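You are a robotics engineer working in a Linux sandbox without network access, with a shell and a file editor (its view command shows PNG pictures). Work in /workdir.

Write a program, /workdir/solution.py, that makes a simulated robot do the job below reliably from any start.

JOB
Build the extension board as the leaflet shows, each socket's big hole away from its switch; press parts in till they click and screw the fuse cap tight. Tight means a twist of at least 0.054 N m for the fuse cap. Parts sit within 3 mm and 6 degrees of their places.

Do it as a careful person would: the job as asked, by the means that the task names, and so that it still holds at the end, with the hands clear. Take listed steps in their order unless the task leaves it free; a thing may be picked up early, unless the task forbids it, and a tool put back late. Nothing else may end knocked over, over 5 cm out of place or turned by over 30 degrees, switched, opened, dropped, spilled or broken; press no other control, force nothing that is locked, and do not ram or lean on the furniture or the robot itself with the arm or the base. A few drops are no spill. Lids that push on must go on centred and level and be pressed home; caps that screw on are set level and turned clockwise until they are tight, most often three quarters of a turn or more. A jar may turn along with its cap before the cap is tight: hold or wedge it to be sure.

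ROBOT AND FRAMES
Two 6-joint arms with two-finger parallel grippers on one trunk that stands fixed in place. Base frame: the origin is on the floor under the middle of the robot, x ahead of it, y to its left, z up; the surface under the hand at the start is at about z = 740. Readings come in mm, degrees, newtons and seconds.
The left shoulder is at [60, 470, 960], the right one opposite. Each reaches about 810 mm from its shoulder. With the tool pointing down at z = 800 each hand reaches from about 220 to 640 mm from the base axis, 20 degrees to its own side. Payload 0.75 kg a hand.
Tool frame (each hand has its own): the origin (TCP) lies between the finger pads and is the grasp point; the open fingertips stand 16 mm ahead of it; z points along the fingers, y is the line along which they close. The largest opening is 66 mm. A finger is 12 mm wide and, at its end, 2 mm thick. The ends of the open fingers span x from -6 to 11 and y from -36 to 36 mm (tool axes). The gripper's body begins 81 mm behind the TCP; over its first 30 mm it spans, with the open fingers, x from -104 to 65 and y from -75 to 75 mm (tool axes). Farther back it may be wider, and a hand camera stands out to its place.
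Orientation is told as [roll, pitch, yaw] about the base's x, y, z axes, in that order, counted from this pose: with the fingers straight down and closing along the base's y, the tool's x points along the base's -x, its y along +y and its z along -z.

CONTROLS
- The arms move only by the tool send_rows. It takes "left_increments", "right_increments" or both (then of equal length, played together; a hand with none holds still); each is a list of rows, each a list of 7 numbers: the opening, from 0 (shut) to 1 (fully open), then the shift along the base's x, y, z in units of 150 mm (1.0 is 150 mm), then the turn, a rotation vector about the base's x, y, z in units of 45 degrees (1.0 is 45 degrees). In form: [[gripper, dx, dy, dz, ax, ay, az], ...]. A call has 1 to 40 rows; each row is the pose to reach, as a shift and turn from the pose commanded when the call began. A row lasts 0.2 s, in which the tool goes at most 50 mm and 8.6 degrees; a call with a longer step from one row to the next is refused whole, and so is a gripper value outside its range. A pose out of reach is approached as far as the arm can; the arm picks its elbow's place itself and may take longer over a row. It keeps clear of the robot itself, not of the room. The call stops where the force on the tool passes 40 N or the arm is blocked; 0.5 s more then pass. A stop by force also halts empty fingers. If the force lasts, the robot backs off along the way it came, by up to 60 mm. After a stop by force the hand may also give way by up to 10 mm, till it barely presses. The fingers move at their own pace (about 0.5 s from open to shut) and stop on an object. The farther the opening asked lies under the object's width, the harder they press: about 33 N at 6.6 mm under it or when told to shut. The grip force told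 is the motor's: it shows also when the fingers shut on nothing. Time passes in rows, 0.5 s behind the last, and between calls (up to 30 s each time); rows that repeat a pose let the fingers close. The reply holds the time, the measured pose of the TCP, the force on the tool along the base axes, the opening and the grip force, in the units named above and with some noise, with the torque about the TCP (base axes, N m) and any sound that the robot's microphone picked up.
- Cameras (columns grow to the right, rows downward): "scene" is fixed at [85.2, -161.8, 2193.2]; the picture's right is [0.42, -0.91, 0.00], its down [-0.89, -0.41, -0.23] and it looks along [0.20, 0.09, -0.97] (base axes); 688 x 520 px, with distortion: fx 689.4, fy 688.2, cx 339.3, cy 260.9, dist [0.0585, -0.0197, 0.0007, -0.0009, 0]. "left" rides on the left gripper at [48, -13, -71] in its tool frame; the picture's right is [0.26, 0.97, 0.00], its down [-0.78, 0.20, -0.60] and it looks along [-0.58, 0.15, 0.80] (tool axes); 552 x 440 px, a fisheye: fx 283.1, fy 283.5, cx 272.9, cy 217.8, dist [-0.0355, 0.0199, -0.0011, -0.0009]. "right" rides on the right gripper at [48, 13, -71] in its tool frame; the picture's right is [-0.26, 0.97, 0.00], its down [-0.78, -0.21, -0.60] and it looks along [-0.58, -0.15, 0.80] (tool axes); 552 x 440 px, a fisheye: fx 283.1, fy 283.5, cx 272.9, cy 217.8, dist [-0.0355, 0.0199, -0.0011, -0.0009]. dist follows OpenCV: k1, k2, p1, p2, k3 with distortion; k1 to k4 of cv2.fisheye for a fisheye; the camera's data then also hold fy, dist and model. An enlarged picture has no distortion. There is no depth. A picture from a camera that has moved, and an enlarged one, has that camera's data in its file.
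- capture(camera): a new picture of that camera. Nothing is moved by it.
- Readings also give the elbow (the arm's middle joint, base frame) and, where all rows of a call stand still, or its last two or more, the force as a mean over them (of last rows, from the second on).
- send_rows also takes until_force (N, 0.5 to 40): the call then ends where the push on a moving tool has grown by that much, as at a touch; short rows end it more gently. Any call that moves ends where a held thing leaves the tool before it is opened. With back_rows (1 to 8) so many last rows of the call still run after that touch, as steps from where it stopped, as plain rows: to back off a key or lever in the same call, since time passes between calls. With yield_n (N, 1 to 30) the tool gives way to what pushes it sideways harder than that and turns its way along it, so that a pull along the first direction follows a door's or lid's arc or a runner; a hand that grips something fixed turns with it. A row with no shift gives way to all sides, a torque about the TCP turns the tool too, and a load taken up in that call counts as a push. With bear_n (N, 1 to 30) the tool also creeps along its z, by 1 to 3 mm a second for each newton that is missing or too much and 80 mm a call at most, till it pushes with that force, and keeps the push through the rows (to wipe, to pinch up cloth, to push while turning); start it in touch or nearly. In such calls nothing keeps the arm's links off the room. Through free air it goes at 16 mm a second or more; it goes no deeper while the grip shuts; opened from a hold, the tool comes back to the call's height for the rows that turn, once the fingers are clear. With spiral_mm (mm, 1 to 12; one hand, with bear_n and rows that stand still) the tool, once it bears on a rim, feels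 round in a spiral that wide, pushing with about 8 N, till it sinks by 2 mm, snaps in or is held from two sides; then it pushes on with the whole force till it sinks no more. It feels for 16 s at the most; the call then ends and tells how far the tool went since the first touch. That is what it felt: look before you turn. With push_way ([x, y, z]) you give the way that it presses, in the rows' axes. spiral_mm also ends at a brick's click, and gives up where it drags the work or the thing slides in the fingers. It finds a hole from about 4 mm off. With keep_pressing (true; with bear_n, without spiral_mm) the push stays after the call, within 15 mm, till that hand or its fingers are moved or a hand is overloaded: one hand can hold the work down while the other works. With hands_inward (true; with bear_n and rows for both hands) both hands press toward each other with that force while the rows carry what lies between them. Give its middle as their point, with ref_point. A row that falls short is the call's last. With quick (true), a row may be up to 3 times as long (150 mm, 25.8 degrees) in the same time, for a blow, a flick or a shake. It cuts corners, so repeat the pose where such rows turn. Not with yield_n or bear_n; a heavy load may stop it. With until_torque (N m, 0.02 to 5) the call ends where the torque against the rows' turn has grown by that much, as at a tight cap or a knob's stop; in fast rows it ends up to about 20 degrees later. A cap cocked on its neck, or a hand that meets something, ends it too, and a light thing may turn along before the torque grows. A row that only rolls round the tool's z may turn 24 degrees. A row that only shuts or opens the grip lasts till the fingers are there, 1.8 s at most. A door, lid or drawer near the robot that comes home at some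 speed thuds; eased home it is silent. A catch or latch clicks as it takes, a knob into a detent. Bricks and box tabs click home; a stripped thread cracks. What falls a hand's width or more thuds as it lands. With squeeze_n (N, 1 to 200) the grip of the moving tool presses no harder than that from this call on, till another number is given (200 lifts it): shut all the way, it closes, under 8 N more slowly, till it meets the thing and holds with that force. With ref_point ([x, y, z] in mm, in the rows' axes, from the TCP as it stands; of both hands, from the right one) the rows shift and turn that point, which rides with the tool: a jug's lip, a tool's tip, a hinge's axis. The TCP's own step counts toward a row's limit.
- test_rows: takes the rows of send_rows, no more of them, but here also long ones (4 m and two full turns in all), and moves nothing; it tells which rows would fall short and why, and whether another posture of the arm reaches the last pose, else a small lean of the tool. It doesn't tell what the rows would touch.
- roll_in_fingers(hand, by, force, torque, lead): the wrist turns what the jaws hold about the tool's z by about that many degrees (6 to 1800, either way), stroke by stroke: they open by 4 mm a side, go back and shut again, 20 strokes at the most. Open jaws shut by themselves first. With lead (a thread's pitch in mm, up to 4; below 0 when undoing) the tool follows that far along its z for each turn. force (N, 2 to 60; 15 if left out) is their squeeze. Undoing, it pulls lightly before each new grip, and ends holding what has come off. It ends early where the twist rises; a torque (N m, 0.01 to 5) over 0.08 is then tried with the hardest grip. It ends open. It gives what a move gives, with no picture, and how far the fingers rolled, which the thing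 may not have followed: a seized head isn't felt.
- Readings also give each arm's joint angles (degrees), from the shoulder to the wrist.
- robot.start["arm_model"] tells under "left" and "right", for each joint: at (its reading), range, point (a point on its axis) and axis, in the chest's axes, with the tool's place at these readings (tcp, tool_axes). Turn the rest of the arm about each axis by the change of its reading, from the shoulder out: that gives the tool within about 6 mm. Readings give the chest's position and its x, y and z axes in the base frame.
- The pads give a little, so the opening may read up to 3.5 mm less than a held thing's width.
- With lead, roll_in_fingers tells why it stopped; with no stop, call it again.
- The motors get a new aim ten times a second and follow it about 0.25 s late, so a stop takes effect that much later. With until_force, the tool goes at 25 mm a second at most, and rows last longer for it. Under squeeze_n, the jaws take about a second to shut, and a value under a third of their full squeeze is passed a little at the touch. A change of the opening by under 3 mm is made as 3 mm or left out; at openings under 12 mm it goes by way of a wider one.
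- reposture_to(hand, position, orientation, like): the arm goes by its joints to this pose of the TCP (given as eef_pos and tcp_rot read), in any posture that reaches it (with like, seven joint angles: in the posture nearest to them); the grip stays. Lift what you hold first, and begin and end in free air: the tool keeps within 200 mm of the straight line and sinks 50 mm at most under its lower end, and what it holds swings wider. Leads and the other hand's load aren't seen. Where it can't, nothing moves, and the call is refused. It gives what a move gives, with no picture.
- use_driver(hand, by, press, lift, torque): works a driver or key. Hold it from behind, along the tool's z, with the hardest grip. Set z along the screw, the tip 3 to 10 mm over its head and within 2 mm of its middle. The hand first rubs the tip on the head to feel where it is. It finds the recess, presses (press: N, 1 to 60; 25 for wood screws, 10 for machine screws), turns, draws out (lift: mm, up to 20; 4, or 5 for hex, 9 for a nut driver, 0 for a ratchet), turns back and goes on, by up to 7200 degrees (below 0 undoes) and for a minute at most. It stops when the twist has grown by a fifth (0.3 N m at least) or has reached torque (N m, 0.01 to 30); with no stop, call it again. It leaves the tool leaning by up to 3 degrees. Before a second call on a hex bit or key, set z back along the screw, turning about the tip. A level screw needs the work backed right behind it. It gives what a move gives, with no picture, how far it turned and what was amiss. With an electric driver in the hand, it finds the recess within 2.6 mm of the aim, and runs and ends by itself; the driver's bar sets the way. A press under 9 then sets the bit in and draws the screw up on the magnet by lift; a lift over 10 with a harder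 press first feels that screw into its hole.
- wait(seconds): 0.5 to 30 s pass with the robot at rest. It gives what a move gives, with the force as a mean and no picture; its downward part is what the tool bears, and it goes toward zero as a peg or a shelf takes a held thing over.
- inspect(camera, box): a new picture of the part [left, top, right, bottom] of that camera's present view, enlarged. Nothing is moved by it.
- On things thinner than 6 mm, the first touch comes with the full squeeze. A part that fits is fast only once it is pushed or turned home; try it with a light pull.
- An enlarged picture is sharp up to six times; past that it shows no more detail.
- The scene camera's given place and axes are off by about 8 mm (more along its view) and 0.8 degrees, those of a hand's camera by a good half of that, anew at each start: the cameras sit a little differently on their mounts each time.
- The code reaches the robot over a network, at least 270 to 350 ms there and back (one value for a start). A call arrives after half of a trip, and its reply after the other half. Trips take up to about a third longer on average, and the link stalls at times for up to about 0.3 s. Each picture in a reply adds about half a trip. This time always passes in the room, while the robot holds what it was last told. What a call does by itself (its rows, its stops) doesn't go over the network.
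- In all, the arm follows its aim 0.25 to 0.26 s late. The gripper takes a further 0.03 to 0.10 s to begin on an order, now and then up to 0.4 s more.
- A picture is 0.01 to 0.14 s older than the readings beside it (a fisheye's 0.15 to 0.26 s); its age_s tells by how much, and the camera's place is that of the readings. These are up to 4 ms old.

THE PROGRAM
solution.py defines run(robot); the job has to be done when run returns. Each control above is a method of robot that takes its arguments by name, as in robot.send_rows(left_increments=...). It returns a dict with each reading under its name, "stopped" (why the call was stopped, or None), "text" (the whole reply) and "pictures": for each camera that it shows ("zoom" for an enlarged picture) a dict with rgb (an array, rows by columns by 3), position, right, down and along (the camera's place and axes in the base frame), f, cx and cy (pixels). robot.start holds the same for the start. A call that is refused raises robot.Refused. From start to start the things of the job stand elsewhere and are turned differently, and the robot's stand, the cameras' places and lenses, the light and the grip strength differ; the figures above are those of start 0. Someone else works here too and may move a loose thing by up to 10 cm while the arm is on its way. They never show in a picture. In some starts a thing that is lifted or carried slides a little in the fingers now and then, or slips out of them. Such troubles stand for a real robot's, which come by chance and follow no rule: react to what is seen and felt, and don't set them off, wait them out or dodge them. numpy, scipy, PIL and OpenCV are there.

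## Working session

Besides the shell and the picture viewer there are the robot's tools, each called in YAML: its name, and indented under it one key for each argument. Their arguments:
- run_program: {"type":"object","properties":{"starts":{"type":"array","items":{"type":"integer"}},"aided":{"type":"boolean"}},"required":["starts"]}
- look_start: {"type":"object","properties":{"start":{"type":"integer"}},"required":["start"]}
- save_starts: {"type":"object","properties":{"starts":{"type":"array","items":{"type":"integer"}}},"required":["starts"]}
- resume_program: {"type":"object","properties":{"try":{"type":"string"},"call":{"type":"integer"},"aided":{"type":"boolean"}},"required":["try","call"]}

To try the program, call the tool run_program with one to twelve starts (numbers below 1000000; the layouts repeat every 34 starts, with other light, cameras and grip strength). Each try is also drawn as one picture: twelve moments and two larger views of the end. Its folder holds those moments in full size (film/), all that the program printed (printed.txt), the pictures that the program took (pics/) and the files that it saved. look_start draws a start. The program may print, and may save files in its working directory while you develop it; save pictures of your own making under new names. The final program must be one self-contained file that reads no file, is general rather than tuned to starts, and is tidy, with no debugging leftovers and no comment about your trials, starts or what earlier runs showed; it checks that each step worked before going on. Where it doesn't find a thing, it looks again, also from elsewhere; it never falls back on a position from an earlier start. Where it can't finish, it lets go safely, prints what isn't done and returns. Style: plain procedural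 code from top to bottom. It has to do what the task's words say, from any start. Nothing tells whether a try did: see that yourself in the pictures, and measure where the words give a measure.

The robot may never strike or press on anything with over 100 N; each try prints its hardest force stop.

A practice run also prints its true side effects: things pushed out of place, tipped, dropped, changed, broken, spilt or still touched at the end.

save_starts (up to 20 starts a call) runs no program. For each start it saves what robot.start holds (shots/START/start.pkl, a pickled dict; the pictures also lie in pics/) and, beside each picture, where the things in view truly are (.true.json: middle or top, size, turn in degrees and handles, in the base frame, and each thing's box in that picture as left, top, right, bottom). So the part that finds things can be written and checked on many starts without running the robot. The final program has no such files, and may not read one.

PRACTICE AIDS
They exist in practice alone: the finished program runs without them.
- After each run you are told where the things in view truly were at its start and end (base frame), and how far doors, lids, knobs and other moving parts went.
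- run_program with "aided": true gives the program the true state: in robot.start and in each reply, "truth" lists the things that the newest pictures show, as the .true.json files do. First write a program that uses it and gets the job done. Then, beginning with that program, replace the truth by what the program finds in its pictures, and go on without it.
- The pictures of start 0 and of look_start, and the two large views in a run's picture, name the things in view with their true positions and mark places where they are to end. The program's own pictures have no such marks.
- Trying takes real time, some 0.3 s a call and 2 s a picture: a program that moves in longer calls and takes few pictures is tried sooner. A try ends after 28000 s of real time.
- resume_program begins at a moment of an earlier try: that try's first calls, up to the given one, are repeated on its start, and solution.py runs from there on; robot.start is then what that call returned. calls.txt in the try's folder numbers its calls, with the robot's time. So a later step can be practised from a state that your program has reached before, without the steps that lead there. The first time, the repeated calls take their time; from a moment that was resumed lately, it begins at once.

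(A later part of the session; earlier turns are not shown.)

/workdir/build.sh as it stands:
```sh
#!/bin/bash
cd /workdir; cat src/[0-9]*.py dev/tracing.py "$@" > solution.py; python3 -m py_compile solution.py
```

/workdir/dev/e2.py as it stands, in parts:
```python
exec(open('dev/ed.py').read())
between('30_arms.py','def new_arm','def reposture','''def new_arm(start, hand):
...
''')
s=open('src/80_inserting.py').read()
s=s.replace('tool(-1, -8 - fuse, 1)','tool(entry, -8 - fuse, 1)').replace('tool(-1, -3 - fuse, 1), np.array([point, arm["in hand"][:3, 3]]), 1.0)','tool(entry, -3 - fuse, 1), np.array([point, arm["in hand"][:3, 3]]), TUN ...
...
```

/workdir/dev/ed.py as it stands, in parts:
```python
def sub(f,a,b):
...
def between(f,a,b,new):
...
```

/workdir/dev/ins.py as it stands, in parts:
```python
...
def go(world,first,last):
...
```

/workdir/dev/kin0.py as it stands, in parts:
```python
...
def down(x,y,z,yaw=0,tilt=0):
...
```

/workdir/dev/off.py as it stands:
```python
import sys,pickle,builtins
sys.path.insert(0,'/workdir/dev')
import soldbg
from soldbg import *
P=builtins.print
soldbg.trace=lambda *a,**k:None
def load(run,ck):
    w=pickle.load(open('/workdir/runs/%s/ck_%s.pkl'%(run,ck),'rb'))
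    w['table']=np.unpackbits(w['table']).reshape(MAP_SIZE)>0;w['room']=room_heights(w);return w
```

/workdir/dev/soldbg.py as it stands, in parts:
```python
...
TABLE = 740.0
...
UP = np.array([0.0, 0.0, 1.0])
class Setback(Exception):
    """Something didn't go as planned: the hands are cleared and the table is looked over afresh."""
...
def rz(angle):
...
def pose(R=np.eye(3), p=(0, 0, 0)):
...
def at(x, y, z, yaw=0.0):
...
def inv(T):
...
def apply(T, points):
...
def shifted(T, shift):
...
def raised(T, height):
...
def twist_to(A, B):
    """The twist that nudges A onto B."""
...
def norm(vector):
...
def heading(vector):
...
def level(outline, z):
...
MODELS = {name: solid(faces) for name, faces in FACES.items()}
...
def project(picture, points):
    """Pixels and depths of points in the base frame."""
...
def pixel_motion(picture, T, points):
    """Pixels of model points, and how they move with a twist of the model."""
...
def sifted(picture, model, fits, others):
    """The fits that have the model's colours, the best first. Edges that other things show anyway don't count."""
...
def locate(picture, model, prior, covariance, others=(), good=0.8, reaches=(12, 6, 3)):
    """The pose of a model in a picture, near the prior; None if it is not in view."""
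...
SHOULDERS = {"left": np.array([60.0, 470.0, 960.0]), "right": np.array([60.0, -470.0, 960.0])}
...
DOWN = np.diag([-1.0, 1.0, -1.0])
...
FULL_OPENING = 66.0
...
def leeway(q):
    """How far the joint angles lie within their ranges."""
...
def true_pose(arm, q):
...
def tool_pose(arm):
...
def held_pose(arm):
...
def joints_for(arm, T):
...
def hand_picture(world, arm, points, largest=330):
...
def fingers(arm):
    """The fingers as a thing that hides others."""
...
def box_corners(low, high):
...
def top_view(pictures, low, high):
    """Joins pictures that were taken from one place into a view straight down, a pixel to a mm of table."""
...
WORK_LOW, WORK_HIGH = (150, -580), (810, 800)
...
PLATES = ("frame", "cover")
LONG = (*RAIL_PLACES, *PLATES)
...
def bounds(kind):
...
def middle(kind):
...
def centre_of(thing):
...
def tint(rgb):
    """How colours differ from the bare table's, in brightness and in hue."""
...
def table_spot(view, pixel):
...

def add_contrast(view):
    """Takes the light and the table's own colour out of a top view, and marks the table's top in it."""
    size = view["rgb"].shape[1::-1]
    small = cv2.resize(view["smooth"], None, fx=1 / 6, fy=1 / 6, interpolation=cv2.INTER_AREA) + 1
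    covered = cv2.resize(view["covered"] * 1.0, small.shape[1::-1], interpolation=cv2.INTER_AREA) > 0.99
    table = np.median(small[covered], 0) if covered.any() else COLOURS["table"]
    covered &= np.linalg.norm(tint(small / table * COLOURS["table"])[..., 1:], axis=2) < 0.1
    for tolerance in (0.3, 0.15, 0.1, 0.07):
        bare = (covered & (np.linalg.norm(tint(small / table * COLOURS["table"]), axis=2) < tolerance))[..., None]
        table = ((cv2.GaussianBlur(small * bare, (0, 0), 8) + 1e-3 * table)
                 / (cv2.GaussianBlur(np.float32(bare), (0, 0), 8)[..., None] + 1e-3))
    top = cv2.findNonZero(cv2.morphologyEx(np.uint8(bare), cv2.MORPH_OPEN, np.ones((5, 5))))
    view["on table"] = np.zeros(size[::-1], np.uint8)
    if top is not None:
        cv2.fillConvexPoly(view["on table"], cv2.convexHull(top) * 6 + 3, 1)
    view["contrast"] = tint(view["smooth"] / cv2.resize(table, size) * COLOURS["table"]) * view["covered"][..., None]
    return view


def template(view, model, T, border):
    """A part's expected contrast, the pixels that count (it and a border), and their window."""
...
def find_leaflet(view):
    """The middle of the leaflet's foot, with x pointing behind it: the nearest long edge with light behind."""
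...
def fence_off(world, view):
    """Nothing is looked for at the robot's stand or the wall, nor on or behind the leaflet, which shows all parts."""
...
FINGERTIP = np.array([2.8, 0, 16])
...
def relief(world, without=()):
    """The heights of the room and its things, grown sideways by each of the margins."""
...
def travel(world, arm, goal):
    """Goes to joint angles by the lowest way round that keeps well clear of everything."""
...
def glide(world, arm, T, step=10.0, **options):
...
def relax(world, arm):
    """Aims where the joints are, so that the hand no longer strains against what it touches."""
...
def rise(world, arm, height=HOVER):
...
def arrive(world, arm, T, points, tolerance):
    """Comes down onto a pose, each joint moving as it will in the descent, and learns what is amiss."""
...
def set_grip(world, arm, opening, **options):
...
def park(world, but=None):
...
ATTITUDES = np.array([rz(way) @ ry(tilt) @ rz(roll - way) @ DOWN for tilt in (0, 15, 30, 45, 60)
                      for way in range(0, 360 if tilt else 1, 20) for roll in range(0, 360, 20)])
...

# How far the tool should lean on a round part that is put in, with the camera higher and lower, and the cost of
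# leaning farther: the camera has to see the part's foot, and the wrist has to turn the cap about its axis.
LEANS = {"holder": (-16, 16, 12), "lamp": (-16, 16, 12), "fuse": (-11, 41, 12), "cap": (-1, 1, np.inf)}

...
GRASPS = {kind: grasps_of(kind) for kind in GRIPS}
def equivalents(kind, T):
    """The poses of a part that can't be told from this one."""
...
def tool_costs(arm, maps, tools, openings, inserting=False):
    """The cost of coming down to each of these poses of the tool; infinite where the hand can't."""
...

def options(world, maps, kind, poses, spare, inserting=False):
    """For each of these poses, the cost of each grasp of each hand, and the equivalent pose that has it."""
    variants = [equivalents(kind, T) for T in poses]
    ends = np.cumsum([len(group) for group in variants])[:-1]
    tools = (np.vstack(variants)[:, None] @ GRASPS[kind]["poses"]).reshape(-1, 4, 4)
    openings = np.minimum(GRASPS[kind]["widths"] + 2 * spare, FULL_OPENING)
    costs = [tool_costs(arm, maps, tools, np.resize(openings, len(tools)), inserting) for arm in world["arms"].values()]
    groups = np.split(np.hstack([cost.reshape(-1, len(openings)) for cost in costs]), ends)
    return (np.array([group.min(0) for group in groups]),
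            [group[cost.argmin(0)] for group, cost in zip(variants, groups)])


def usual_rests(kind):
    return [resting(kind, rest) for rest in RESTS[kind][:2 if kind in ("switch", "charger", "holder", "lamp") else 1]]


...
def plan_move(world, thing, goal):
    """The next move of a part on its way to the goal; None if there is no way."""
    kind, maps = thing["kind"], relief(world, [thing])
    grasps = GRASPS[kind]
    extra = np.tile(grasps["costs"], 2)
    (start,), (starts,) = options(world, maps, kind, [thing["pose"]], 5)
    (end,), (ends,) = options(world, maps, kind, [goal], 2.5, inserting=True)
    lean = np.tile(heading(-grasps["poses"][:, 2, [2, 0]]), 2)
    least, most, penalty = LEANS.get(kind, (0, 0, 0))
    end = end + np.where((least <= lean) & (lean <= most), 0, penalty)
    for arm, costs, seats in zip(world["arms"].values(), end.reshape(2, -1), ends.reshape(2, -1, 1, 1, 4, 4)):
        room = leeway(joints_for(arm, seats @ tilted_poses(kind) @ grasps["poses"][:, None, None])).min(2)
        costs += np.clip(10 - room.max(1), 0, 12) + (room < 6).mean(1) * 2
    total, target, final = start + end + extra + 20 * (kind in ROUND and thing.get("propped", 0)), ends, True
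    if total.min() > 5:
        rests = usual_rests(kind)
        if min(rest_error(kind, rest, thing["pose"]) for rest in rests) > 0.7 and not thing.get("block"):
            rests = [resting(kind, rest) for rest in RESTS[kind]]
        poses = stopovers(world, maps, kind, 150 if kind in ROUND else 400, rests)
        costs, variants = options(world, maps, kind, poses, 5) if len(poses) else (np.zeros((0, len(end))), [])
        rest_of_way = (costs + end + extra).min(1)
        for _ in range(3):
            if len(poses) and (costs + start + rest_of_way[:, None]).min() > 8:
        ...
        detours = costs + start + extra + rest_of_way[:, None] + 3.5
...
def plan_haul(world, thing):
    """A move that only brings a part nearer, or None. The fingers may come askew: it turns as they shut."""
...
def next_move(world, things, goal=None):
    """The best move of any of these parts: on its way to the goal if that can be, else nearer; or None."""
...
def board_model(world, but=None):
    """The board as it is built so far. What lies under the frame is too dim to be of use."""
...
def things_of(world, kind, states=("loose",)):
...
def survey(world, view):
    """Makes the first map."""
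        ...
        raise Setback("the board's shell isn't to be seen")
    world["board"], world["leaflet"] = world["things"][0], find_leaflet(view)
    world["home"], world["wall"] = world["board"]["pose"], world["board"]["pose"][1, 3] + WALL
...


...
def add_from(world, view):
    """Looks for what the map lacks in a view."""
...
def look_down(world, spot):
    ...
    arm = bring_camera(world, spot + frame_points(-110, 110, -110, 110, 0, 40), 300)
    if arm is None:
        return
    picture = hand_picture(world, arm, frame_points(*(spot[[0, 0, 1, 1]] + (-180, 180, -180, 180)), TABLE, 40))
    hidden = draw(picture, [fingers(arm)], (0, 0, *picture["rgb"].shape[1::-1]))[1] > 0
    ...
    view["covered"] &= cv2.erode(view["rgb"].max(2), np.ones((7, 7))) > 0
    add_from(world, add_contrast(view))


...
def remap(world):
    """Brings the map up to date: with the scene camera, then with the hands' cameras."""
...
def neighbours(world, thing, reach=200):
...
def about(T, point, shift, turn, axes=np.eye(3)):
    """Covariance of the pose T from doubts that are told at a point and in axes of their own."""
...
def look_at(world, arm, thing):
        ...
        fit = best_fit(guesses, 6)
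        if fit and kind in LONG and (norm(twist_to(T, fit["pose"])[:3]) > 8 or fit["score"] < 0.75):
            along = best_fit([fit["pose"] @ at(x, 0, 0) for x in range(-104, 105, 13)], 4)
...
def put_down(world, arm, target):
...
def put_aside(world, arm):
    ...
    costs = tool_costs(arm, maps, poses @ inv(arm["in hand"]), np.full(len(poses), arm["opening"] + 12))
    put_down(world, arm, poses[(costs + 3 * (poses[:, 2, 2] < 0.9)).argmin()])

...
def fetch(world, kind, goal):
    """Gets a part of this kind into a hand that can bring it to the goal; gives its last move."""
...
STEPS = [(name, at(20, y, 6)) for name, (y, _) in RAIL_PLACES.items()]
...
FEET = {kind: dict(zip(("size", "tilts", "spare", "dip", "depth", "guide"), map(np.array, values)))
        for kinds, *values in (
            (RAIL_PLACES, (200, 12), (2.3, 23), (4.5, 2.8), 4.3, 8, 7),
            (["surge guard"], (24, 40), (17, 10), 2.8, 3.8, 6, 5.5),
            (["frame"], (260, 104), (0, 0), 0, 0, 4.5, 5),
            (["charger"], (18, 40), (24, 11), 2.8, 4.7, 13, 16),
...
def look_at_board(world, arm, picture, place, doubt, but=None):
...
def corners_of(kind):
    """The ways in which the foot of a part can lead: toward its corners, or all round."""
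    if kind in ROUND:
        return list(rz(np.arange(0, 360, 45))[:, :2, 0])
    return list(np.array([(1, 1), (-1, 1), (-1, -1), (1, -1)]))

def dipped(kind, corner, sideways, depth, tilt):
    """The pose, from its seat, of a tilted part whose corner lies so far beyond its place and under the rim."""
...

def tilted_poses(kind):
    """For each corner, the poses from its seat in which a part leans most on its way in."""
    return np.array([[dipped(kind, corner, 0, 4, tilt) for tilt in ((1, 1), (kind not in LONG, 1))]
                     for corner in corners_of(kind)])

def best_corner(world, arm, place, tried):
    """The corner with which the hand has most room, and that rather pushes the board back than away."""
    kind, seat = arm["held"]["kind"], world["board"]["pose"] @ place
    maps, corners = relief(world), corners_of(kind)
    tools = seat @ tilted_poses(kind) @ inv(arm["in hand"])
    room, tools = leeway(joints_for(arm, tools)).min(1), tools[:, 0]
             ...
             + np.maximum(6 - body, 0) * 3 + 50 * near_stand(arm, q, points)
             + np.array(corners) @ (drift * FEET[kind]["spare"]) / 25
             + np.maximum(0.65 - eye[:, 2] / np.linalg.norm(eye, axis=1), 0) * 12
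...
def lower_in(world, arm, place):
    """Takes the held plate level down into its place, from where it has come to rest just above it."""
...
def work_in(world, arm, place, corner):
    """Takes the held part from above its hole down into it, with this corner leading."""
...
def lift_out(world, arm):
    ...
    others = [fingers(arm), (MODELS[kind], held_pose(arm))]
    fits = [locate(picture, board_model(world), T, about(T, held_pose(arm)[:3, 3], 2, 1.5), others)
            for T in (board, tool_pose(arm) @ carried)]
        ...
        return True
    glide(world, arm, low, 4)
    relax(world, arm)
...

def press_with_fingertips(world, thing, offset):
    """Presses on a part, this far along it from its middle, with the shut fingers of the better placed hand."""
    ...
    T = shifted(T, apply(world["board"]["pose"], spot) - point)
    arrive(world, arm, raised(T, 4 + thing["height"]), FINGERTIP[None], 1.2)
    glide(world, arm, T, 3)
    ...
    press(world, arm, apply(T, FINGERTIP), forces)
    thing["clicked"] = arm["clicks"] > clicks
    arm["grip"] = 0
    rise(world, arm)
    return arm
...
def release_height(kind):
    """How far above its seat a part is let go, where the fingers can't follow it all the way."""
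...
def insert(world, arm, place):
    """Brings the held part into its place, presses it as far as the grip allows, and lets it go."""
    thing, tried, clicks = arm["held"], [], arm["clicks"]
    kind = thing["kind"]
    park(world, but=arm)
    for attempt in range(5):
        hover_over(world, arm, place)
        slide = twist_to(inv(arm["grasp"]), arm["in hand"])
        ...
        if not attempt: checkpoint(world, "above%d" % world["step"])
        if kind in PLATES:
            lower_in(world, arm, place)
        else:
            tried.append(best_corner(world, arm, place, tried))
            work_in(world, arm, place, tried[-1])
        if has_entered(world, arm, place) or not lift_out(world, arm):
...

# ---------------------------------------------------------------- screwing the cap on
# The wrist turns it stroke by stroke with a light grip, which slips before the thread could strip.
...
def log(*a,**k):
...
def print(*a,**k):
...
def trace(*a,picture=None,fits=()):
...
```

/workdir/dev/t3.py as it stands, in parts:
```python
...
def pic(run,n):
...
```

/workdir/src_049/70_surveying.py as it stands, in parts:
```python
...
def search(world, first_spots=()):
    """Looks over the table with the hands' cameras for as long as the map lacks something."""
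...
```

```bash
cd /workdir && cat > dev/t4.py <<'EOF'
from t3 import *
import glob,re,os
rows=[]
for d in sorted(sum([glob.glob('/workdir/runs/'+p) for p in sys.argv[2:]],[])):
    run=os.path.basename(d)
    for m in re.finditer(r'look (\w+ rail) ([\d.]+) .*#(\d+)',open(d+'/log.txt').read()):
        kind,sc,n=m.group(1),float(m.group(2)),int(m.group(3))
        Q=pic(run,n);T=Q['fits'][0]
        arm=min(Q['arms'].values(),key=lambda a:norm((tool_pose(a)-Q['pose'])[:3,3]))
        thing={'kind':kind,'pose':T}
        others=[fingers(arm),*neighbours({'things':[t for t in Q['things'] if t['kind']!=kind]},thing)]
        out=[]
        for x in (0,-52,52):
            g=T@at(x,0,0)
            f=locate(Q,MODELS[kind],g,about(g,apply(g,middle(kind)),(3,3,1.5),(.6,.6,1.8),rz(heading(g[:3,0]))),others)
            s=sifted(Q,MODELS[kind],[f],others)
            if not s: out.append((0,0,0,0,0));continue
            s=s[0];pts=s['edges']['points']
            mo=pixel_motion(Q,s['pose'],pts)[1][:,:,:3]@s['pose'][:3,0]
            cross=np.abs((mo*s['edges']['normals']).sum(1))>0.6*np.linalg.norm(mo,axis=1)
            e0=s['seen']&(np.abs(pts[:,0])>95);e=e0&cross
            base=s['merit']/np.sqrt((s['matched'][e0].sum()+10)/(e0.sum()+10))
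            out.append((s['score'],s['merit'],base,s['matched'][e].sum(),e.sum()))
        rows.append((run,n,kind,sc,np.array(out)))
pickle.dump(rows,open(sys.argv[1],'wb'))
EOF
cd dev; (time python3 t4.py /tmp/r1.pkl '077*' '064*' ) 2>&1 | tail -4 & (python3 t4.py /tmp/r2.pkl '071*' '065*') ; wait; cat > t5.py <<'EOF'
import pickle,numpy as np
np.set_printoptions(precision=2,suppress=True,linewidth=200)
R=pickle.load(open('/tmp/r1.pkl','rb'))+pickle.load(open('/tmp/r2.pkl','rb'))
print(len(R))
for run,n,kind,sc,o in R:
    new=o[:,2]*np.sqrt((o[:,3]+4)/(o[:,4]+4))
    if o[0,1]-o[1:,1].max()<0.08 or new[0]-new[1:].max()<0.08:
        print(run[:3],run[-2:],n,kind[:4],sc,'old',o[:,1],'new',new,'ends',o[:,3].round(),o[:,4])
EOF
python3 t5.py
```

```text
real	1m19.456s
user	1m17.851s
sys	0m0.419s
189
064 36 24 live 0.9 old [0.7  0.68 0.41] new [0.7  0.68 0.27] ends [0. 0. 2.] [ 0.  0. 32.]
064 36 25 live 0.84 old [0.61 0.61 0.32] new [0.58 0.61 0.24] ends [ 7.  0. 21.] [ 12.   0. 121.]
064 36 26 live 0.83 old [0.71 0.68 0.28] new [0.71 0.68 0.21] ends [ 0.  0. 12.] [  0.   0. 101.]
064 36 34 neut 0.82 old [0.75 0.54 0.76] new [0.75 0.47 0.76] ends [ 0. 26.  0.] [ 0. 63.  0.]
064 36 42 eart 0.81 old [0.63 0.56 0.31] new [0.63 0.56 0.22] ends [0. 0. 7.] [ 0.  0. 59.]
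064 38 33 neut 0.8 old [0.63 0.6  0.24] new [0.61 0.5  0.2 ] ends [10.  8. 17.] [ 12.  22. 106.]
064 39 32 live 0.78 old [0.72 0.71 0.37] new [0.75 0.71 0.23] ends [0. 0. 7.] [ 0.  0. 70.]
064 39 40 neut 0.82 old [0.64 0.64 0.35] new [0.64 0.64 0.33] ends [ 0.  0. 24.] [ 0.  0. 67.]
064 97 41 neut 0.84 old [0.61 0.38 0.56] new [0.57 0.31 0.39] ends [1. 7. 1.] [ 4. 35. 15.]
064 98 50 eart 0.78 old [0.57 0.5  0.22] new [0.57 0.38 0.18] ends [ 0.  0. 14.] [  0.   7. 116.]
077 80 32 neut 0.95 old [0.69 0.64 0.28] new [0.68 0.58 0.22] ends [13.  6. 19.] [ 14.  15. 109.]
077 81 30 live 0.79 old [0.66 0.65 0.17] new [0.65 0.58 0.11] ends [10.  0. 11.] [ 11.   2. 140.]
077 85 26 live 0.93 old [0.67 0.3  0.67] new [0.67 0.21 0.77] ends [0. 9. 0.] [  0. 101.   0.]
077 85 39 neut 0.65 old [0.51 0.57 0.22] new [0.51 0.54 0.18] ends [ 0.  2. 12.] [ 0.  3. 62.]
077 85 41 neut 0.71 old [0.56 0.5  0.16] new [0.56 0.54 0.11] ends [0. 0. 3.] [ 0.  0. 67.]
077 85 49 neut 0.89 old [0.63 0.24 0.8 ] new [0.66 0.2  0.8 ] ends [14.  2.  1.] [14. 15.  1.]
077 85 51 neut 0.75 old [0.49 0.43 0.45] new [0.49 0.36 0.51] ends [0. 1. 4.] [0. 6. 4.]
077 85 80 neut 0.99 old [0.59 0.72 0.61] new [0.58 0.51 0.69] ends [1. 2. 0.] [ 1. 10.  0.]
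077 85 83 neut 0.66 old [0.43 0.46 0.34] new [0.4  0.41 0.29] ends [30. 22.  5.] [56. 52. 26.]
077 85 87 neut 0.74 old [0.4  0.43 0.44] new [0.3  0.39 0.35] ends [12. 22. 15.] [59. 60. 56.]
077 85 88 neut 0.42 old [0.37 0.38 0.27] new [0.4  0.38 0.23] ends [20.  0.  4.] [20.  0. 19.]
077 85 89 neut 0.57 old [0.42 0.38 0.36] new [0.4  0.37 0.37] ends [17. 19. 16.] [31. 38. 28.]
077 85 91 neut 0.77 old [0.46 0.53 0.54] new [0.37 0.44 0.36] ends [14. 16.  2.] [49. 46. 18.]
077 85 92 neut 0.7 old [0.43 0.56 0.38] new [0.41 0.39 0.31] ends [51.  2. 31.] [118.  16. 105.]
077 85 94 neut 0.66 old [0.45 0.33 0.46] new [0.44 0.31 0.36] ends [66.  6. 33.] [148.  24. 119.]
077 85 95 neut 0.63 old [0.56 0.3  0.51] new [0.57 0.24 0.46] ends [101.   4.  45.] [137.  26.  99.]
077 85 96 neut 0.78 old [0.39 0.42 0.4 ] new [0.31 0.39 0.34] ends [12. 20. 15.] [55. 52. 51.]
077 85 97 neut 0.68 old [0.49 0.33 0.5 ] new [0.48 0.25 0.47] ends [13.  4.  8.] [25. 33. 20.]
077 85 98 neut 0.74 old [0.47 0.39 0.45] new [0.4  0.31 0.45] ends [ 7.  4. 61.] [ 22.  26. 108.]
077 85 99 neut 0.71 old [0.44 0.47 0.43] new [0.36 0.4  0.44] ends [18.  7. 58.] [ 65.  24. 114.]
077 85 100 neut 0.71 old [0.46 0.44 0.36] new [0.43 0.39 0.25] ends [31. 25.  8.] [63. 62. 63.]
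077 87 41 eart 0.83 old [0.54 0.47 0.2 ] new [0.53 0.34 0.16] ends [ 4.  2. 12.] [ 5. 14. 99.]
077 89 36 neut 0.83 old [0.71 0.52 0.73] new [0.71 0.44 0.67] ends [ 0. 17.  0.] [ 0. 53.  1.]
077 89 49 eart 0.69 old [0.6  0.65 0.38] new [0.6  0.59 0.22] ends [0. 1. 3.] [ 0.  3. 48.]
077 92 38 live 0.81 old [0.59 0.52 0.22] new [0.58 0.4  0.2 ] ends [10.  3. 17.] [ 11.  16. 105.]
065 43 23 live 0.85 old [0.5  0.46 0.62] new [0.38 0.36 0.62] ends [2. 9. 0.] [14. 36.  0.]
065 43 45 eart 0.83 old [0.7  0.35 0.71] new [0.7  0.21 0.71] ends [0. 4. 0.] [ 0. 60.  0.]
065 44 30 live 0.9 old [0.7  0.28 0.64] new [0.7  0.23 0.64] ends [ 0. 18.  0.] [  0. 108.   0.]
065 44 38 neut 0.66 old [0.63 0.63 0.36] new [0.63 0.63 0.24] ends [0. 0. 5.] [ 0.  0. 50.]
065 44 46 neut 0.71 old [0.58 0.56 0.33] new [0.59 0.56 0.22] ends [16.  0.  6.] [17.  0. 61.]
065 48 36 live 0.81 old [0.38 0.43 0.43] new [0.27 0.37 0.38] ends [ 3. 17.  4.] [26. 63.  9.]
065 48 37 live 0.81 old [0.37 0.33 0.15] new [0.34 0.24 0.11] ends [24.  9.  6.] [95. 70. 74.]
065 51 44 eart 0.76 old [0.4  0.33 0.18] new [0.4  0.28 0.13] ends [ 8.  3. 11.] [10. 19. 91.]
065 53 24 live 0.79 old [0.66 0.62 0.33] new [0.66 0.49 0.27] ends [ 0.  0. 22.] [  0.   5. 119.]
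065 53 32 neut 0.79 old [0.66 0.44 0.72] new [0.68 0.33 0.72] ends [ 0. 13.  0.] [ 0. 63.  0.]
065 54 23 live 0.83 old [0.73 0.41 0.74] new [0.73 0.26 0.69] ends [0. 7. 0.] [ 0. 58.  1.]
065 54 31 neut 0.84 old [0.7  0.55 0.68] new [0.7  0.41 0.65] ends [ 0. 13.  0.] [ 0. 50.  1.]
065 55 41 eart 0.72 old [0.55 0.5  0.25] new [0.49 0.41 0.19] ends [4. 1. 3.] [ 9.  9. 29.]
071 56 43 live 0.79 old [0.54 0.59 0.3 ] new [0.6  0.59 0.21] ends [21.  0.  7.] [22.  0. 64.]
071 56 51 neut 0.84 old [0.76 0.45 0.78] new [0.76 0.36 0.78] ends [ 0. 15.  0.] [ 0. 50.  0.]
071 56 59 eart 0.78 old [0.57 0.61 0.26] new [0.57 0.61 0.2 ] ends [ 0.  0. 18.] [  0.   0. 106.]
071 62 27 live 0.8 old [0.65 0.61 0.26] new [0.65 0.54 0.2 ] ends [ 0.  2. 20.] [  0.   5. 126.]
071 62 51 live 0.85 old [0.67 0.6  0.25] new [0.67 0.56 0.2 ] ends [ 0.  2. 18.] [  0.   4. 123.]
071 62 59 neut 0.82 old [0.73 0.51 0.7 ] new [0.73 0.44 0.61] ends [ 0. 20.  0.] [ 0. 57.  2.]
071 62 67 eart 0.76 old [0.61 0.64 0.22] new [0.61 0.64 0.17] ends [ 0.  0. 13.] [  0.   0. 124.]
071 65 43 eart 0.88 old [0.58 0.44 0.25] new [0.43 0.38 0.15] ends [0. 3. 0.] [ 8. 18. 40.]
071 66 25 live 0.78 old [0.56 0.51 0.18] new [0.54 0.4  0.15] ends [ 7.  5. 11.] [ 9. 16. 89.]
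071 66 27 live 0.92 old [0.69 0.18 0.63] new [0.71 0.14 0.58] ends [ 7. 17.  7.] [  7. 122.  16.]
071 68 46 eart 0.77 old [0.59 0.52 0.25] new [0.65 0.42 0.2 ] ends [ 0.  2. 16.] [  0.  10. 113.]
071 70 25 live 0.88 old [0.6  0.3  0.52] new [0.57 0.24 0.4 ] ends [5. 5. 5.] [ 9. 35. 22.]
071 72 33 neut 0.86 old [0.65 0.34 0.68] new [0.65 0.29 0.53] ends [7. 9. 7.] [12. 33. 22.]
```

```bash
cd /workdir && cat > dev/t6.py <<'EOF'
import re,glob
for d in sorted(glob.glob('runs/0[5-7]*/log.txt')):
    L=open(d).read().split('\n');out=[]
    for i,l in enumerate(L):
        m=re.search(r'look (\w+ rail) ([\d.]+)',l)
        if m:
            prev=[p for p in L[:i] if not re.search('ROBOT|CHECK',p)][-1]
            if ' plan ' not in prev: out.append('%s %s%s'%(m.group(1)[:1],m.group(2),'*' if 'found' in prev else 'r' if 'round' in prev else ''))
    if out: print(d[5:-8],' | '.join(out))
EOF
python3 dev/t6.py | tail -40
```

```text
051_start20 l 0.79
051_start7 l 0.94 | l 0.94
054_start16 e 0.75
054_start28 l 0.93
054_start7 l 0.86
062_start40 n 0.66 | n 0.92
062_start50 n 0.05 | n 0.2* | n 0.51* | n 0.66* | n 0.67 | n 0.71 | n 0.64 | n 0.2* | n 0.56* | n 0.72* | n 0.69 | n 0.7 | n 0.63 | n 0.22* | n 0.94*
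064_start38 l 0.89
065_start44 n 0.94
065_start47 e 0.81
065_start48 l 0.6* | l 0.81r | l 0.81 | l 0.78 | l 0.79 | l 0.8 | l 0.81 | l 0.81
065_start49 l 0.82 | e 0.87
065_start51 l 0.78
065_start55 l 0.76
066_start48 l 0.54* | l 0.79r | l 0.63r | l 0.71 | l 0.73 | l 0.78 | l 0.68 | l 0.63 | l 0.57 | l 0.65r | l 0.42 | l 0.59* | l 0.38r | l 0.43Traceback (most recent call last):
  File "/workdir/dev/t6.py", line 7, in <module>
    prev=[p for p in L[:i] if not re.search('ROBOT|CHECK',p)][-1]
         ~~~~~~~~~~~~~~~~~~~~~~~~~~~~~~~~~~~~~~~~~~~~~~~~~~~~^^^^
IndexError: list index out of range
```

```bash
cd /workdir && cat > dev/t7.py <<'EOF'
from off import *
from PIL import Image
out=[]
for run in sys.argv[1:]:
    tiles=pickle.load(open('/workdir/runs/%s/tiles.pkl'%run,'rb'))
    view=add_contrast(top_view(tiles,WORK_LOW,WORK_HIGH))
    w=load(run,'cal');fence_off(w,view)
    im=view['rgb'].copy()
    cs,_=cv2.findContours(view['on table'],cv2.RETR_LIST,cv2.CHAIN_APPROX_NONE);cv2.drawContours(im,cs,-1,(255,0,0),2)
    plain=np.uint8((np.linalg.norm(view['contrast'],axis=2)<0.1)&view['covered'])
    plain=cv2.erode(plain,np.ones((9,9)))
    n,lab=cv2.connectedComponents(plain)
    big=np.bincount(lab[plain>0]).argmax()
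    hull=cv2.convexHull(cv2.findNonZero(np.uint8(lab==big)))
    cv2.polylines(im,[hull],True,(0,255,0),2)
    out.append(cv2.resize(im,None,fx=.55,fy=.55,interpolation=cv2.INTER_AREA))
Image.fromarray(np.vstack([np.hstack(out[i:i+2]) for i in range(0,len(out),2)])).save('/workdir/v/m.jpg',quality=88)
EOF
cd dev; python3 t7.py 077_start85 077_start76 077_start80 077_start88 071_start62 071_start69
```

```text
(no output)
```

View /workdir/v/m.jpg

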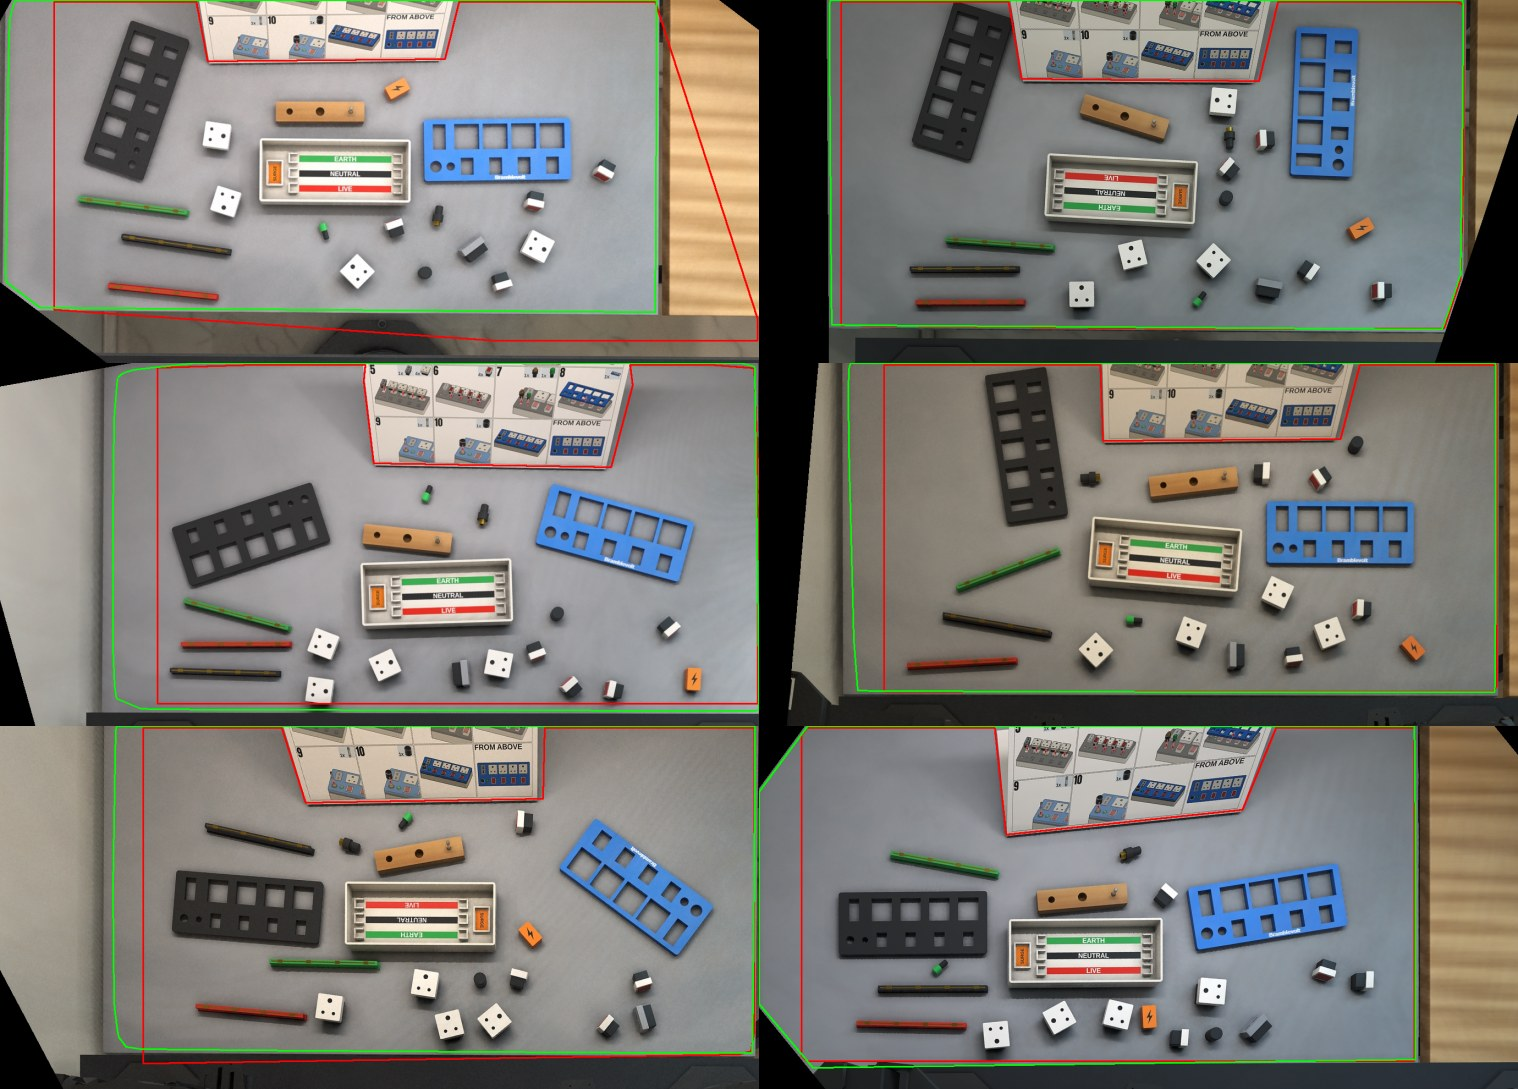

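```bash
cd /workdir && tail -5 runs/077_start91/log.txt | cut -c1-200; cat runs/077_start91/printed.txt | tail -5; cat > dev/t8.py <<'EOF'
from off import *
import resource,time,tracemalloc
rss=lambda:resource.getrusage(resource.RUSAGE_SELF).ru_maxrss//1024
P('base',rss())
w=load(sys.argv[1],'cal');P('loaded',rss())
tracemalloc.start()
def meas(name,f):
    tracemalloc.reset_peak();t=time.time();r=f();P(name,'peak MB',tracemalloc.get_traced_memory()[1]>>20,'t %.1f'%(time.time()-t),'rss',rss());return r
tiles=pickle.load(open('/workdir/runs/%s/tiles.pkl'%sys.argv[1],'rb'))
view=meas('view',lambda:add_contrast(top_view(tiles,WORK_LOW,WORK_HIGH)))
meas('survey',lambda:survey({**w},view))
meas('relief',lambda:relief(w))
seen=set()
for kind,place in STEPS:
    if kind in seen: continue
    seen.add(kind)
    for t in things_of(w,kind)[:2]:
        m=meas(kind,lambda:plan_move(w,t,w['board']['pose']@place));P('   ',m and (round(m['cost'],1),m['final']))
meas('haul',lambda:plan_haul(w,things_of(w,'live rail')[0]))
meas('haul',lambda:plan_haul(w,things_of(w,'switch')[0]))
EOF
cd dev; python3 t8.py 077_start91
```

```text
[61] view right [  34.   42.   41.   27.   85. -125.] 0.87 [4. 0. 1. 2. 1. 1. 1. 1. 1. 5.] #21
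[64] view right [ 45.  33.  95.  64.  26. 112.] 0.86 [5. 0. 1. 2. 1. 1. 1. 1. 1. 5. 0.] #22
[64] errors [ 0.55  0.07 -0.18 -0.97 -0.27 -2.65 -9.4  10.42  0.1  -0.19 -0.04 -3.15 -1.46  0.51 -0.2   0.03 -0.03] [0.11 0.2  0.08 0.03 0.04 0.51 1.   0.85 0.83 0.13 0.13 0.36 0.5  0.6  0.06 0.05 0.4
CHECKPOINT cal 74
[74] ===== 0 live rail 
base 94
loaded 136
view peak MB 86 t 0.8 rss 224
survey peak MB 80 t 130.5 rss 224
relief peak MB 63 t 0.2 rss 224
live rail peak MB 1785 t 7.6 rss 1959
    (np.float64(6.9), True)
neutral rail peak MB 63 t 0.2 rss 1959
    (np.float64(1.7), True)
earth rail peak MB 63 t 0.2 rss 1959
    (np.float64(1.0), True)
surge guard peak MB 230 t 1.3 rss 1959
    (np.float64(7.9), False)
frame peak MB 63 t 0.2 rss 1959
    (np.float64(0.0), True)
charger peak MB 254 t 1.7 rss 1959
    (np.float64(11.0), False)
socket peak MB 63 t 0.3 rss 1959
    (np.float64(0.1), True)
socket peak MB 63 t 0.3 rss 1959
    (np.float64(0.0), True)
switch peak MB 233 t 1.8 rss 1959
    (np.float64(7.5), False)
switch peak MB 244 t 1.8 rss 1959
    (np.float64(8.6), False)
holder peak MB 408 t 1.9 rss 1959
    (np.float64(11.7), False)
lamp peak MB 428 t 2.6 rss 1959
    (np.float64(12.0), False)
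cover peak MB 63 t 0.3 rss 1959
    (np.float64(1.5), True)
fuse peak MB 63 t 0.3 rss 1959
    (np.float64(0.2), True)
cap peak MB 711 t 4.7 rss 1959
    (np.float64(3.5), False)
haul peak MB 1313 t 7.5 rss 1959
haul peak MB 197 t 2.2 rss 1959
```

```bash
cd /workdir && cp -r src src_bak_077 && cat dev/ed.py && cat > /tmp/e1.py <<'EOF'
exec(open('dev/ed.py').read())
# memory
between('src/65_planning.py','def options(','def usual_rests','''def options(world, maps, kind, poses, spare, inserting=False):
    """For each of these poses, the cost of each grasp of each hand, and the equivalent pose that has it."""
    openings, least, chosen = np.minimum(GRASPS[kind]["widths"] + 2 * spare, FULL_OPENING), [], []
    for T in poses:
        variants = equivalents(kind, T)
        tools = (variants[:, None] @ GRASPS[kind]["poses"]).reshape(-1, 4, 4)
        costs = [tool_costs(arm, maps, tools, np.resize(openings, len(tools)), inserting)
                 for arm in world["arms"].values()]
        costs = np.hstack(np.reshape(costs, (2, len(variants), -1)))
        least.append(costs.min(0))
        chosen.append(variants[costs.argmin(0)])
    return np.reshape(least, (-1, 2 * len(openings))), chosen


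''')
sub('src/65_planning.py','''options(world, maps, kind, poses, 5) if len(poses) else (np.zeros((0, len(end))), [])''','''options(world, maps, kind, poses, 5)''')
sub('src/65_planning.py','''# How far the tool should lean on a round part that is put in, with the camera higher and lower, and the cost of
# leaning farther: the camera has to see the part's foot, and the wrist has to turn the cap about its axis.
LEANS = {"holder": (-16, 16, 12), "lamp": (-16, 16, 12), "fuse": (-11, 41, 12), "cap": (-1, 1, np.inf)}''',
'''# How far the tool should lean on a part that is put in, with the camera higher and lower, and the cost of leaning
# farther: the camera has to see a round part's foot, the cover must not pivot in the fingers, and the wrist has to
# turn the cap about its axis.
LEANS = {"holder": (-16, 16, 12), "lamp": (-16, 16, 12), "cover": (-11, 11, 8), "fuse": (-11, 41, 12),
         "cap": (-1, 1, np.inf)}''')
# table top
sub('src/45_finding.py','''def add_contrast(view):
    """Takes the light and the table's own colour out of a top view, and marks the table's top in it."""''',
'''def table_top(view):
    """The outline of the largest plain stretch in a top view."""
    plain = np.uint8((np.linalg.norm(view["contrast"], axis=2) < 0.1) & view["covered"])
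    labels = cv2.connectedComponents(cv2.erode(plain, np.ones((9, 9))))[1]
    largest = np.uint8(labels == np.bincount(labels[labels > 0]).argmax())
    return level(table_spot(view, cv2.convexHull(cv2.findNonZero(largest))[:, 0]), TABLE)


def add_contrast(view, top=None):
    """Takes the light and the table's own colour out of a top view, and marks the table's top in it."""''')
between('src/45_finding.py','    top = cv2.findNonZero(cv2.morph','    view["contrast"] = tint(view["smooth"] / cv2.resize','')
sub('src/45_finding.py','''* view["covered"][..., None]
    return view''','''* view["covered"][..., None]
    view["top"] = table_top(view) if top is None else top
    outline = np.rint(project(view, view["top"])[0]).astype(np.int32)
    view["on table"] = cv2.fillConvexPoly(np.zeros(size[::-1], np.uint8), outline, 1)
    return view''')
sub('src/70_surveying.py','''    add_from(world, add_contrast(view))''','''    add_from(world, add_contrast(view, world["top"]))''')
sub('src/70_surveying.py','''    world["board"], world["leaflet"] = world["things"][0], find_leaflet(view)''','''    world["board"], world["leaflet"], world["top"] = world["things"][0], find_leaflet(view), view["top"]''')
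# rails
sub('src/75_handling.py','''if fit and kind in LONG and (norm''','''if fit and kind in LONG and not propped and (norm''')
sub('src/75_handling.py','''    put_down(world, arm, poses[(costs + 3 * (poses[:, 2, 2] < 0.9)).argmin()])''','''    costs[0] += 2.5
    put_down(world, arm, poses[(costs + 3 * (poses[:, 2, 2] < 0.9)).argmin()])''')
# corners
sub('src/80_inserting.py','''def tilted_poses(kind):
    """For each corner, the poses from its seat in which a part leans most on its way in."""
    return np.array([[dipped(kind, corner, 0, 4, tilt) for tilt in ((1, 1), (kind not in LONG, 1))]
                     for corner in corners_of(kind)])''','''def tilted_poses(kind, corners):
    """For each corner, the poses from its seat in which a part leans most on its way in."""
    return np.array([[dipped(kind, corner, 0, 4, tilt) for tilt in ((1, 1), (kind not in LONG, 1))]
                     for corner in corners])''')
sub('src/80_inserting.py','''        return list(rz(np.arange(0, 360, 45))[:, :2, 0])
    return list(np.array([(1, 1), (-1, 1), (-1, -1), (1, -1)]))''','''        return rz(np.arange(0, 360, 45))[:, :2, 0]
    return np.array([(1, 1), (-1, 1), (-1, -1), (1, -1)])''')
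sub('src/65_planning.py','''    for arm, costs, seats in zip(world["arms"].values(), end.reshape(2, -1), ends.reshape(2, -1, 1, 1, 4, 4)):
        room = leeway(joints_for(arm, seats @ tilted_poses(kind) @ grasps["poses"][:, None, None])).min(2)''',
'''    tilted = tilted_poses(kind, corners_of(kind)) @ grasps["poses"][:, None, None]
    for arm, costs, seats in zip(world["arms"].values(), end.reshape(2, -1), ends.reshape(2, -1, 1, 1, 4, 4)):
        room = leeway(joints_for(arm, seats @ tilted)).min(2)''')
sub('src/80_inserting.py','''    """The corner with which the hand has most room, and that rather pushes the board back than away."""''',
'''    """The corner with which the hand has most room, and that rather pushes the board back than away.

    Where the arm can't tilt the part fully, the corner is halved, and with it the tilt.
    """''')
sub('src/80_inserting.py','''    maps, corners = relief(world), corners_of(kind)
    tools = seat @ tilted_poses(kind) @ inv(arm["in hand"])''','''    maps, corners = relief(world), np.vstack([corners_of(kind), corners_of(kind) / 2])
    tools = seat @ tilted_poses(kind, corners) @ inv(arm["in hand"])''')
sub('src/80_inserting.py','''             + np.array(corners) @ (drift * FEET[kind]["spare"]) / 25''','''             + corners @ (drift * FEET[kind]["spare"]) / 25 + np.repeat((0, 18), len(corners) // 2)''')
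# lift_out
between('src/80_inserting.py','    fits = [locate(picture, board_model(world), T, about(T, held_pose','    glide(world, arm, low, 4)','''    spot = held_pose(arm)[:3, 3]
    fits = [locate(picture, board_model(world), T, about(T, spot, 2, 1.5), others)
            for T in (board, tool_pose(arm) @ carried)]
    scores = np.array([fit["score"] if fit else 0 for fit in fits]) - (0, 0.1)
    trace("lifted", scores, picture=picture, fits=fits)
    if scores.max() < 0.3 or apply(fits[scores.argmax()]["pose"] @ inv(board), spot)[2] < spot[2] + 6:
        return True
''')
# fingertips
between('src/80_inserting.py','def press_with_fingertips','    arrive(world, arm, raised(T, 4 + thing["height"])','''def come_over(world, spot, opening, but=None):
    """Takes the better placed hand over a spot of the board. Gives its arm and its pose with the fingertips there."""
    maps, point, arms = relief(world), apply(world["board"]["pose"], spot), list(world["arms"].values())
    tools = pose(ATTITUDES, point - ATTITUDES @ FINGERTIP)
    costs = [tool_costs(arm, maps, raised(tools, 6), np.full(len(tools), opening), True) for arm in arms]
    costs = costs + opening * np.abs(tools[:, 2, 1])
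    if not np.isfinite(costs.min()):
        raise Setback("no hand can get at the board")
    arm, T = arms[costs.min(1).argmin()], tools[costs.min(0).argmin()]
    park(world, but=arm)
    arm["grip"] = opening
    travel(world, arm, joints_for(arm, raised(T, 40)))
    picture = hand_picture(world, arm, box_corners(point - 70, point + (70, 70, 0)))
    look_at_board(world, arm, picture, pose(p=spot), 4, but)
    return arm, shifted(T, apply(world["board"]["pose"], spot) - point)


def press_with_fingertips(world, thing, offset):
    """Presses on a part, this far along it from its middle, with shut fingers."""
    kind = thing["kind"]
    arm, T = come_over(world, apply(thing["place"], (offset, -7 * (kind in PLATES), bounds(kind)[1][2])), 0, thing)
    clicks = arm["clicks"]
''')
sub('src/80_inserting.py','''    thing["clicked"] = arm["clicks"] > clicks
    arm["grip"] = 0
    rise(world, arm)''','''    thing["clicked"] = arm["clicks"] > clicks
    rise(world, arm)''')
# retries
sub('src/80_inserting.py','''    """Brings the held part into its place, presses it as far as the grip allows, and lets it go."""
    thing, tried, clicks = arm["held"], [], arm["clicks"]
    kind = thing["kind"]''','''    """Brings the held part into its place, presses it as far as the grip allows, and lets it go.

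    After two misses it is aimed a little to one side, and to another one each time.
    """
    thing, clicks = arm["held"], arm["clicks"]
    kind, tried = thing["kind"], thing.setdefault("tried", [])''')
sub('src/80_inserting.py','''        if kind in PLATES:
            lower_in(world, arm, place)
        else:
            tried.append(best_corner(world, arm, place, tried))
            work_in(world, arm, place, tried[-1])''','''        aim = shifted(place, 1.2 * (len(tried) > 1) * rz(137 * len(tried))[:, 0])
        tried.append(None if kind in PLATES else best_corner(world, arm, place, tried))
        if kind in PLATES:
            lower_in(world, arm, aim)
        else:
            work_in(world, arm, aim, tried[-1])''')
sub('src/85_screwing.py','''# ---------------------------------------------------------------- screwing the cap on''','''# ---------------------------------------------------------------- bringing the holder within reach

NECK = np.array([-113, -30, 54.5])


def slide_board(world, hand):
    """Draws the board, by the holder's neck, to a little nearer to this hand's shoulder than it stood at first."""
    home = apply(world["home"], NECK)
    goal = home + rz(heading(SHOULDERS[hand] - home))[:, 0] * 20
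    if norm((goal - apply(world["board"]["pose"], NECK))[:2]) < 6:
        return
    arm, T = come_over(world, NECK, 24)
    arrive(world, arm, raised(T, 22), FINGERTIP[None], 1.0)
    glide(world, arm, T, 3)
    set_grip(world, arm, 0, squeeze_n=200)
    trace("neck", arm["opening"], twist_to(T, tool_pose(arm)), goal - apply(world["board"]["pose"], NECK))
    for _ in range(3 if 8 < arm["opening"] < 21 else 0):
        left = (goal - apply(tool_pose(arm), FINGERTIP)) * (1, 1, 0)
        glide(world, arm, shifted(true_pose(arm, arm["target"]), 0.8 * left), 2)
        trace("slid", goal - apply(tool_pose(arm), FINGERTIP), arm["force"])
    relax(world, arm)
    set_grip(world, arm, 28)
    rise(world, arm)
    remap(world)
    trace("board now", twist_to(world["home"], world["board"]["pose"]), goal - apply(world["board"]["pose"], NECK))


def bring_within_reach(world, kind, goal):
    """The fuse goes in with the hand that takes it from its block, and the cap with one that points straight down."""
    arm = min(world["arms"].values(), key=lambda arm: norm(SHOULDERS[arm["hand"]] - goal[:3, 3]))
    if kind == "cap" and leeway(joints_for(arm, pose(DOWN, goal[:3, 3] + 60 * UP))) < 10:
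        slide_board(world, arm["hand"])
    move = kind == "fuse" and next_move(world, things_of(world, kind), goal)
    if move and move["final"] and move["cost"] > 11:
        slide_board(world, move["arm"]["hand"])


# ---------------------------------------------------------------- screwing the cap on''')
sub('src/90_main.py','''        if arm is None:
            move = fetch(''','''        if arm is None:
            bring_within_reach(world, kind, raised(world["board"]["pose"] @ place, release_height(kind)))
            move = fetch(''')
EOF
python3 /tmp/e1.py && ./build.sh dev/dbg.py && cp solution.py dev/soldbg.py && sed -i 's/^meas(.survey.*$//' dev/t8.py && cd dev && python3 t8.py 077_start91
```

```text
def sub(f,a,b):
    f='/workdir/src/'+f if '/' not in f else f
    s=open(f).read();assert s.count(a)==1,(f,a,s.count(a));open(f,'w').write(s.replace(a,b))
def between(f,a,b,new):
    f='/workdir/src/'+f if '/' not in f else f
    s=open(f).read();i=s.index(a);j=s.index(b,i+1) if b else len(s);open(f,'w').write(s[:i]+new+s[j:])
base 94
loaded 136
view peak MB 85 t 0.6 rss 223
relief peak MB 63 t 0.3 rss 223
live rail peak MB 118 t 8.0 rss 233
    (np.float64(6.9), True)
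neutral rail peak MB 63 t 0.4 rss 236
    (np.float64(1.7), True)
earth rail peak MB 63 t 0.3 rss 236
    (np.float64(1.0), True)
surge guard peak MB 70 t 5.4 rss 236
    (np.float64(7.9), False)
frame peak MB 63 t 0.2 rss 236
    (np.float64(0.0), True)
charger peak MB 92 t 5.8 rss 236
    (np.float64(11.0), False)
socket peak MB 63 t 0.3 rss 236
    (np.float64(0.1), True)
socket peak MB 63 t 0.3 rss 236
    (np.float64(0.0), True)
switch peak MB 92 t 5.8 rss 236
    (np.float64(7.5), False)
switch peak MB 93 t 4.3 rss 236
    (np.float64(8.6), False)
holder peak MB 69 t 2.6 rss 236
    (np.float64(11.7), False)
lamp peak MB 69 t 3.4 rss 236
    (np.float64(12.0), False)
cover peak MB 82 t 1.0 rss 247
    (np.float64(9.5), True)
fuse peak MB 63 t 0.3 rss 247
    (np.float64(0.2), True)
cap peak MB 69 t 4.3 rss 247
    (np.float64(3.5), False)
haul peak MB 103 t 6.7 rss 247
haul peak MB 80 t 4.0 rss 247
```

```bash
cd /workdir && cat >> dev/dbg.py <<'EOF'
_restore=restore
def restore(robot,f):
    w=_restore(robot,f)
    if 'top' not in w: w['top']=add_contrast(top_view(pickle.load(open(os.path.dirname(f)+'/tiles.pkl','rb')),WORK_LOW,WORK_HIGH))['top']
    return w
EOF
./build.sh dev/dbg.py && cp solution.py dev/soldbg.py; cat > dev/t9.py <<'EOF'
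from off import *
import glob,os
for d in sorted(glob.glob('/workdir/runs/0[4-7]*/tiles.pkl')):
    d=os.path.dirname(d)
    if not os.path.exists(d+'/ck_cal.pkl'): continue
    w=pickle.load(open(d+'/ck_cal.pkl','rb'))
    view=add_contrast(top_view(pickle.load(open(d+'/tiles.pkl','rb')),WORK_LOW,WORK_HIGH))
    top=view['top'][:,:2].astype(np.float32)
    m=min((cv2.pointPolygonTest(top,tuple(map(float,centre_of(t)[:2])),True),t['kind']) for t in w['things'])
    P(os.path.basename(d)[:3],d[-2:],top.min(0).round(),top.max(0).round(),round(m[0]),m[1],round(cv2.contourArea(top)/1e3))
EOF
cd dev; python3 t9.py | sort -k9 -n | awk 'NR<=8{print}' ; python3 t9.py | awk '{print $NF}' | sort -n | head -3; grep -n CHECKPOINT ../runs/077_start76/log.txt | tail -2; grep CHECKPOINT ../runs/077_start88/log.txt | tail -2;  grep CHECKPOINT ../runs/077_start80/log.txt | grep -m2 -E 'done1[56]'; grep CHECKPOINT ../runs/077_start81/log.txt | grep done15
```

```text
048 t0 [ 209. -579.] [810. 593.] 36 surge guard 689
048 t1 [ 158. -366.] [810. 800.] 62 switch 730
048 t9 [ 198. -579.] [810. 598.] 40 socket 711
049 10 [ 238. -379.] [810. 800.] 34 surge guard 655
049 12 [ 214. -564.] [810. 620.] 12 socket 699
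049 15 [ 205. -342.] [810. 800.] 52 socket 690
049 16 [ 248. -399.] [810. 800.] 47 switch 667
049 18 [ 196. -471.] [810. 710.] 48 surge guard 720
35
597
639
619:CHECKPOINT above17 915
635:CHECKPOINT done17 929
CHECKPOINT above17 908
CHECKPOINT above17 921
CHECKPOINT done15 976
CHECKPOINT done16 1026
CHECKPOINT done15 799
```

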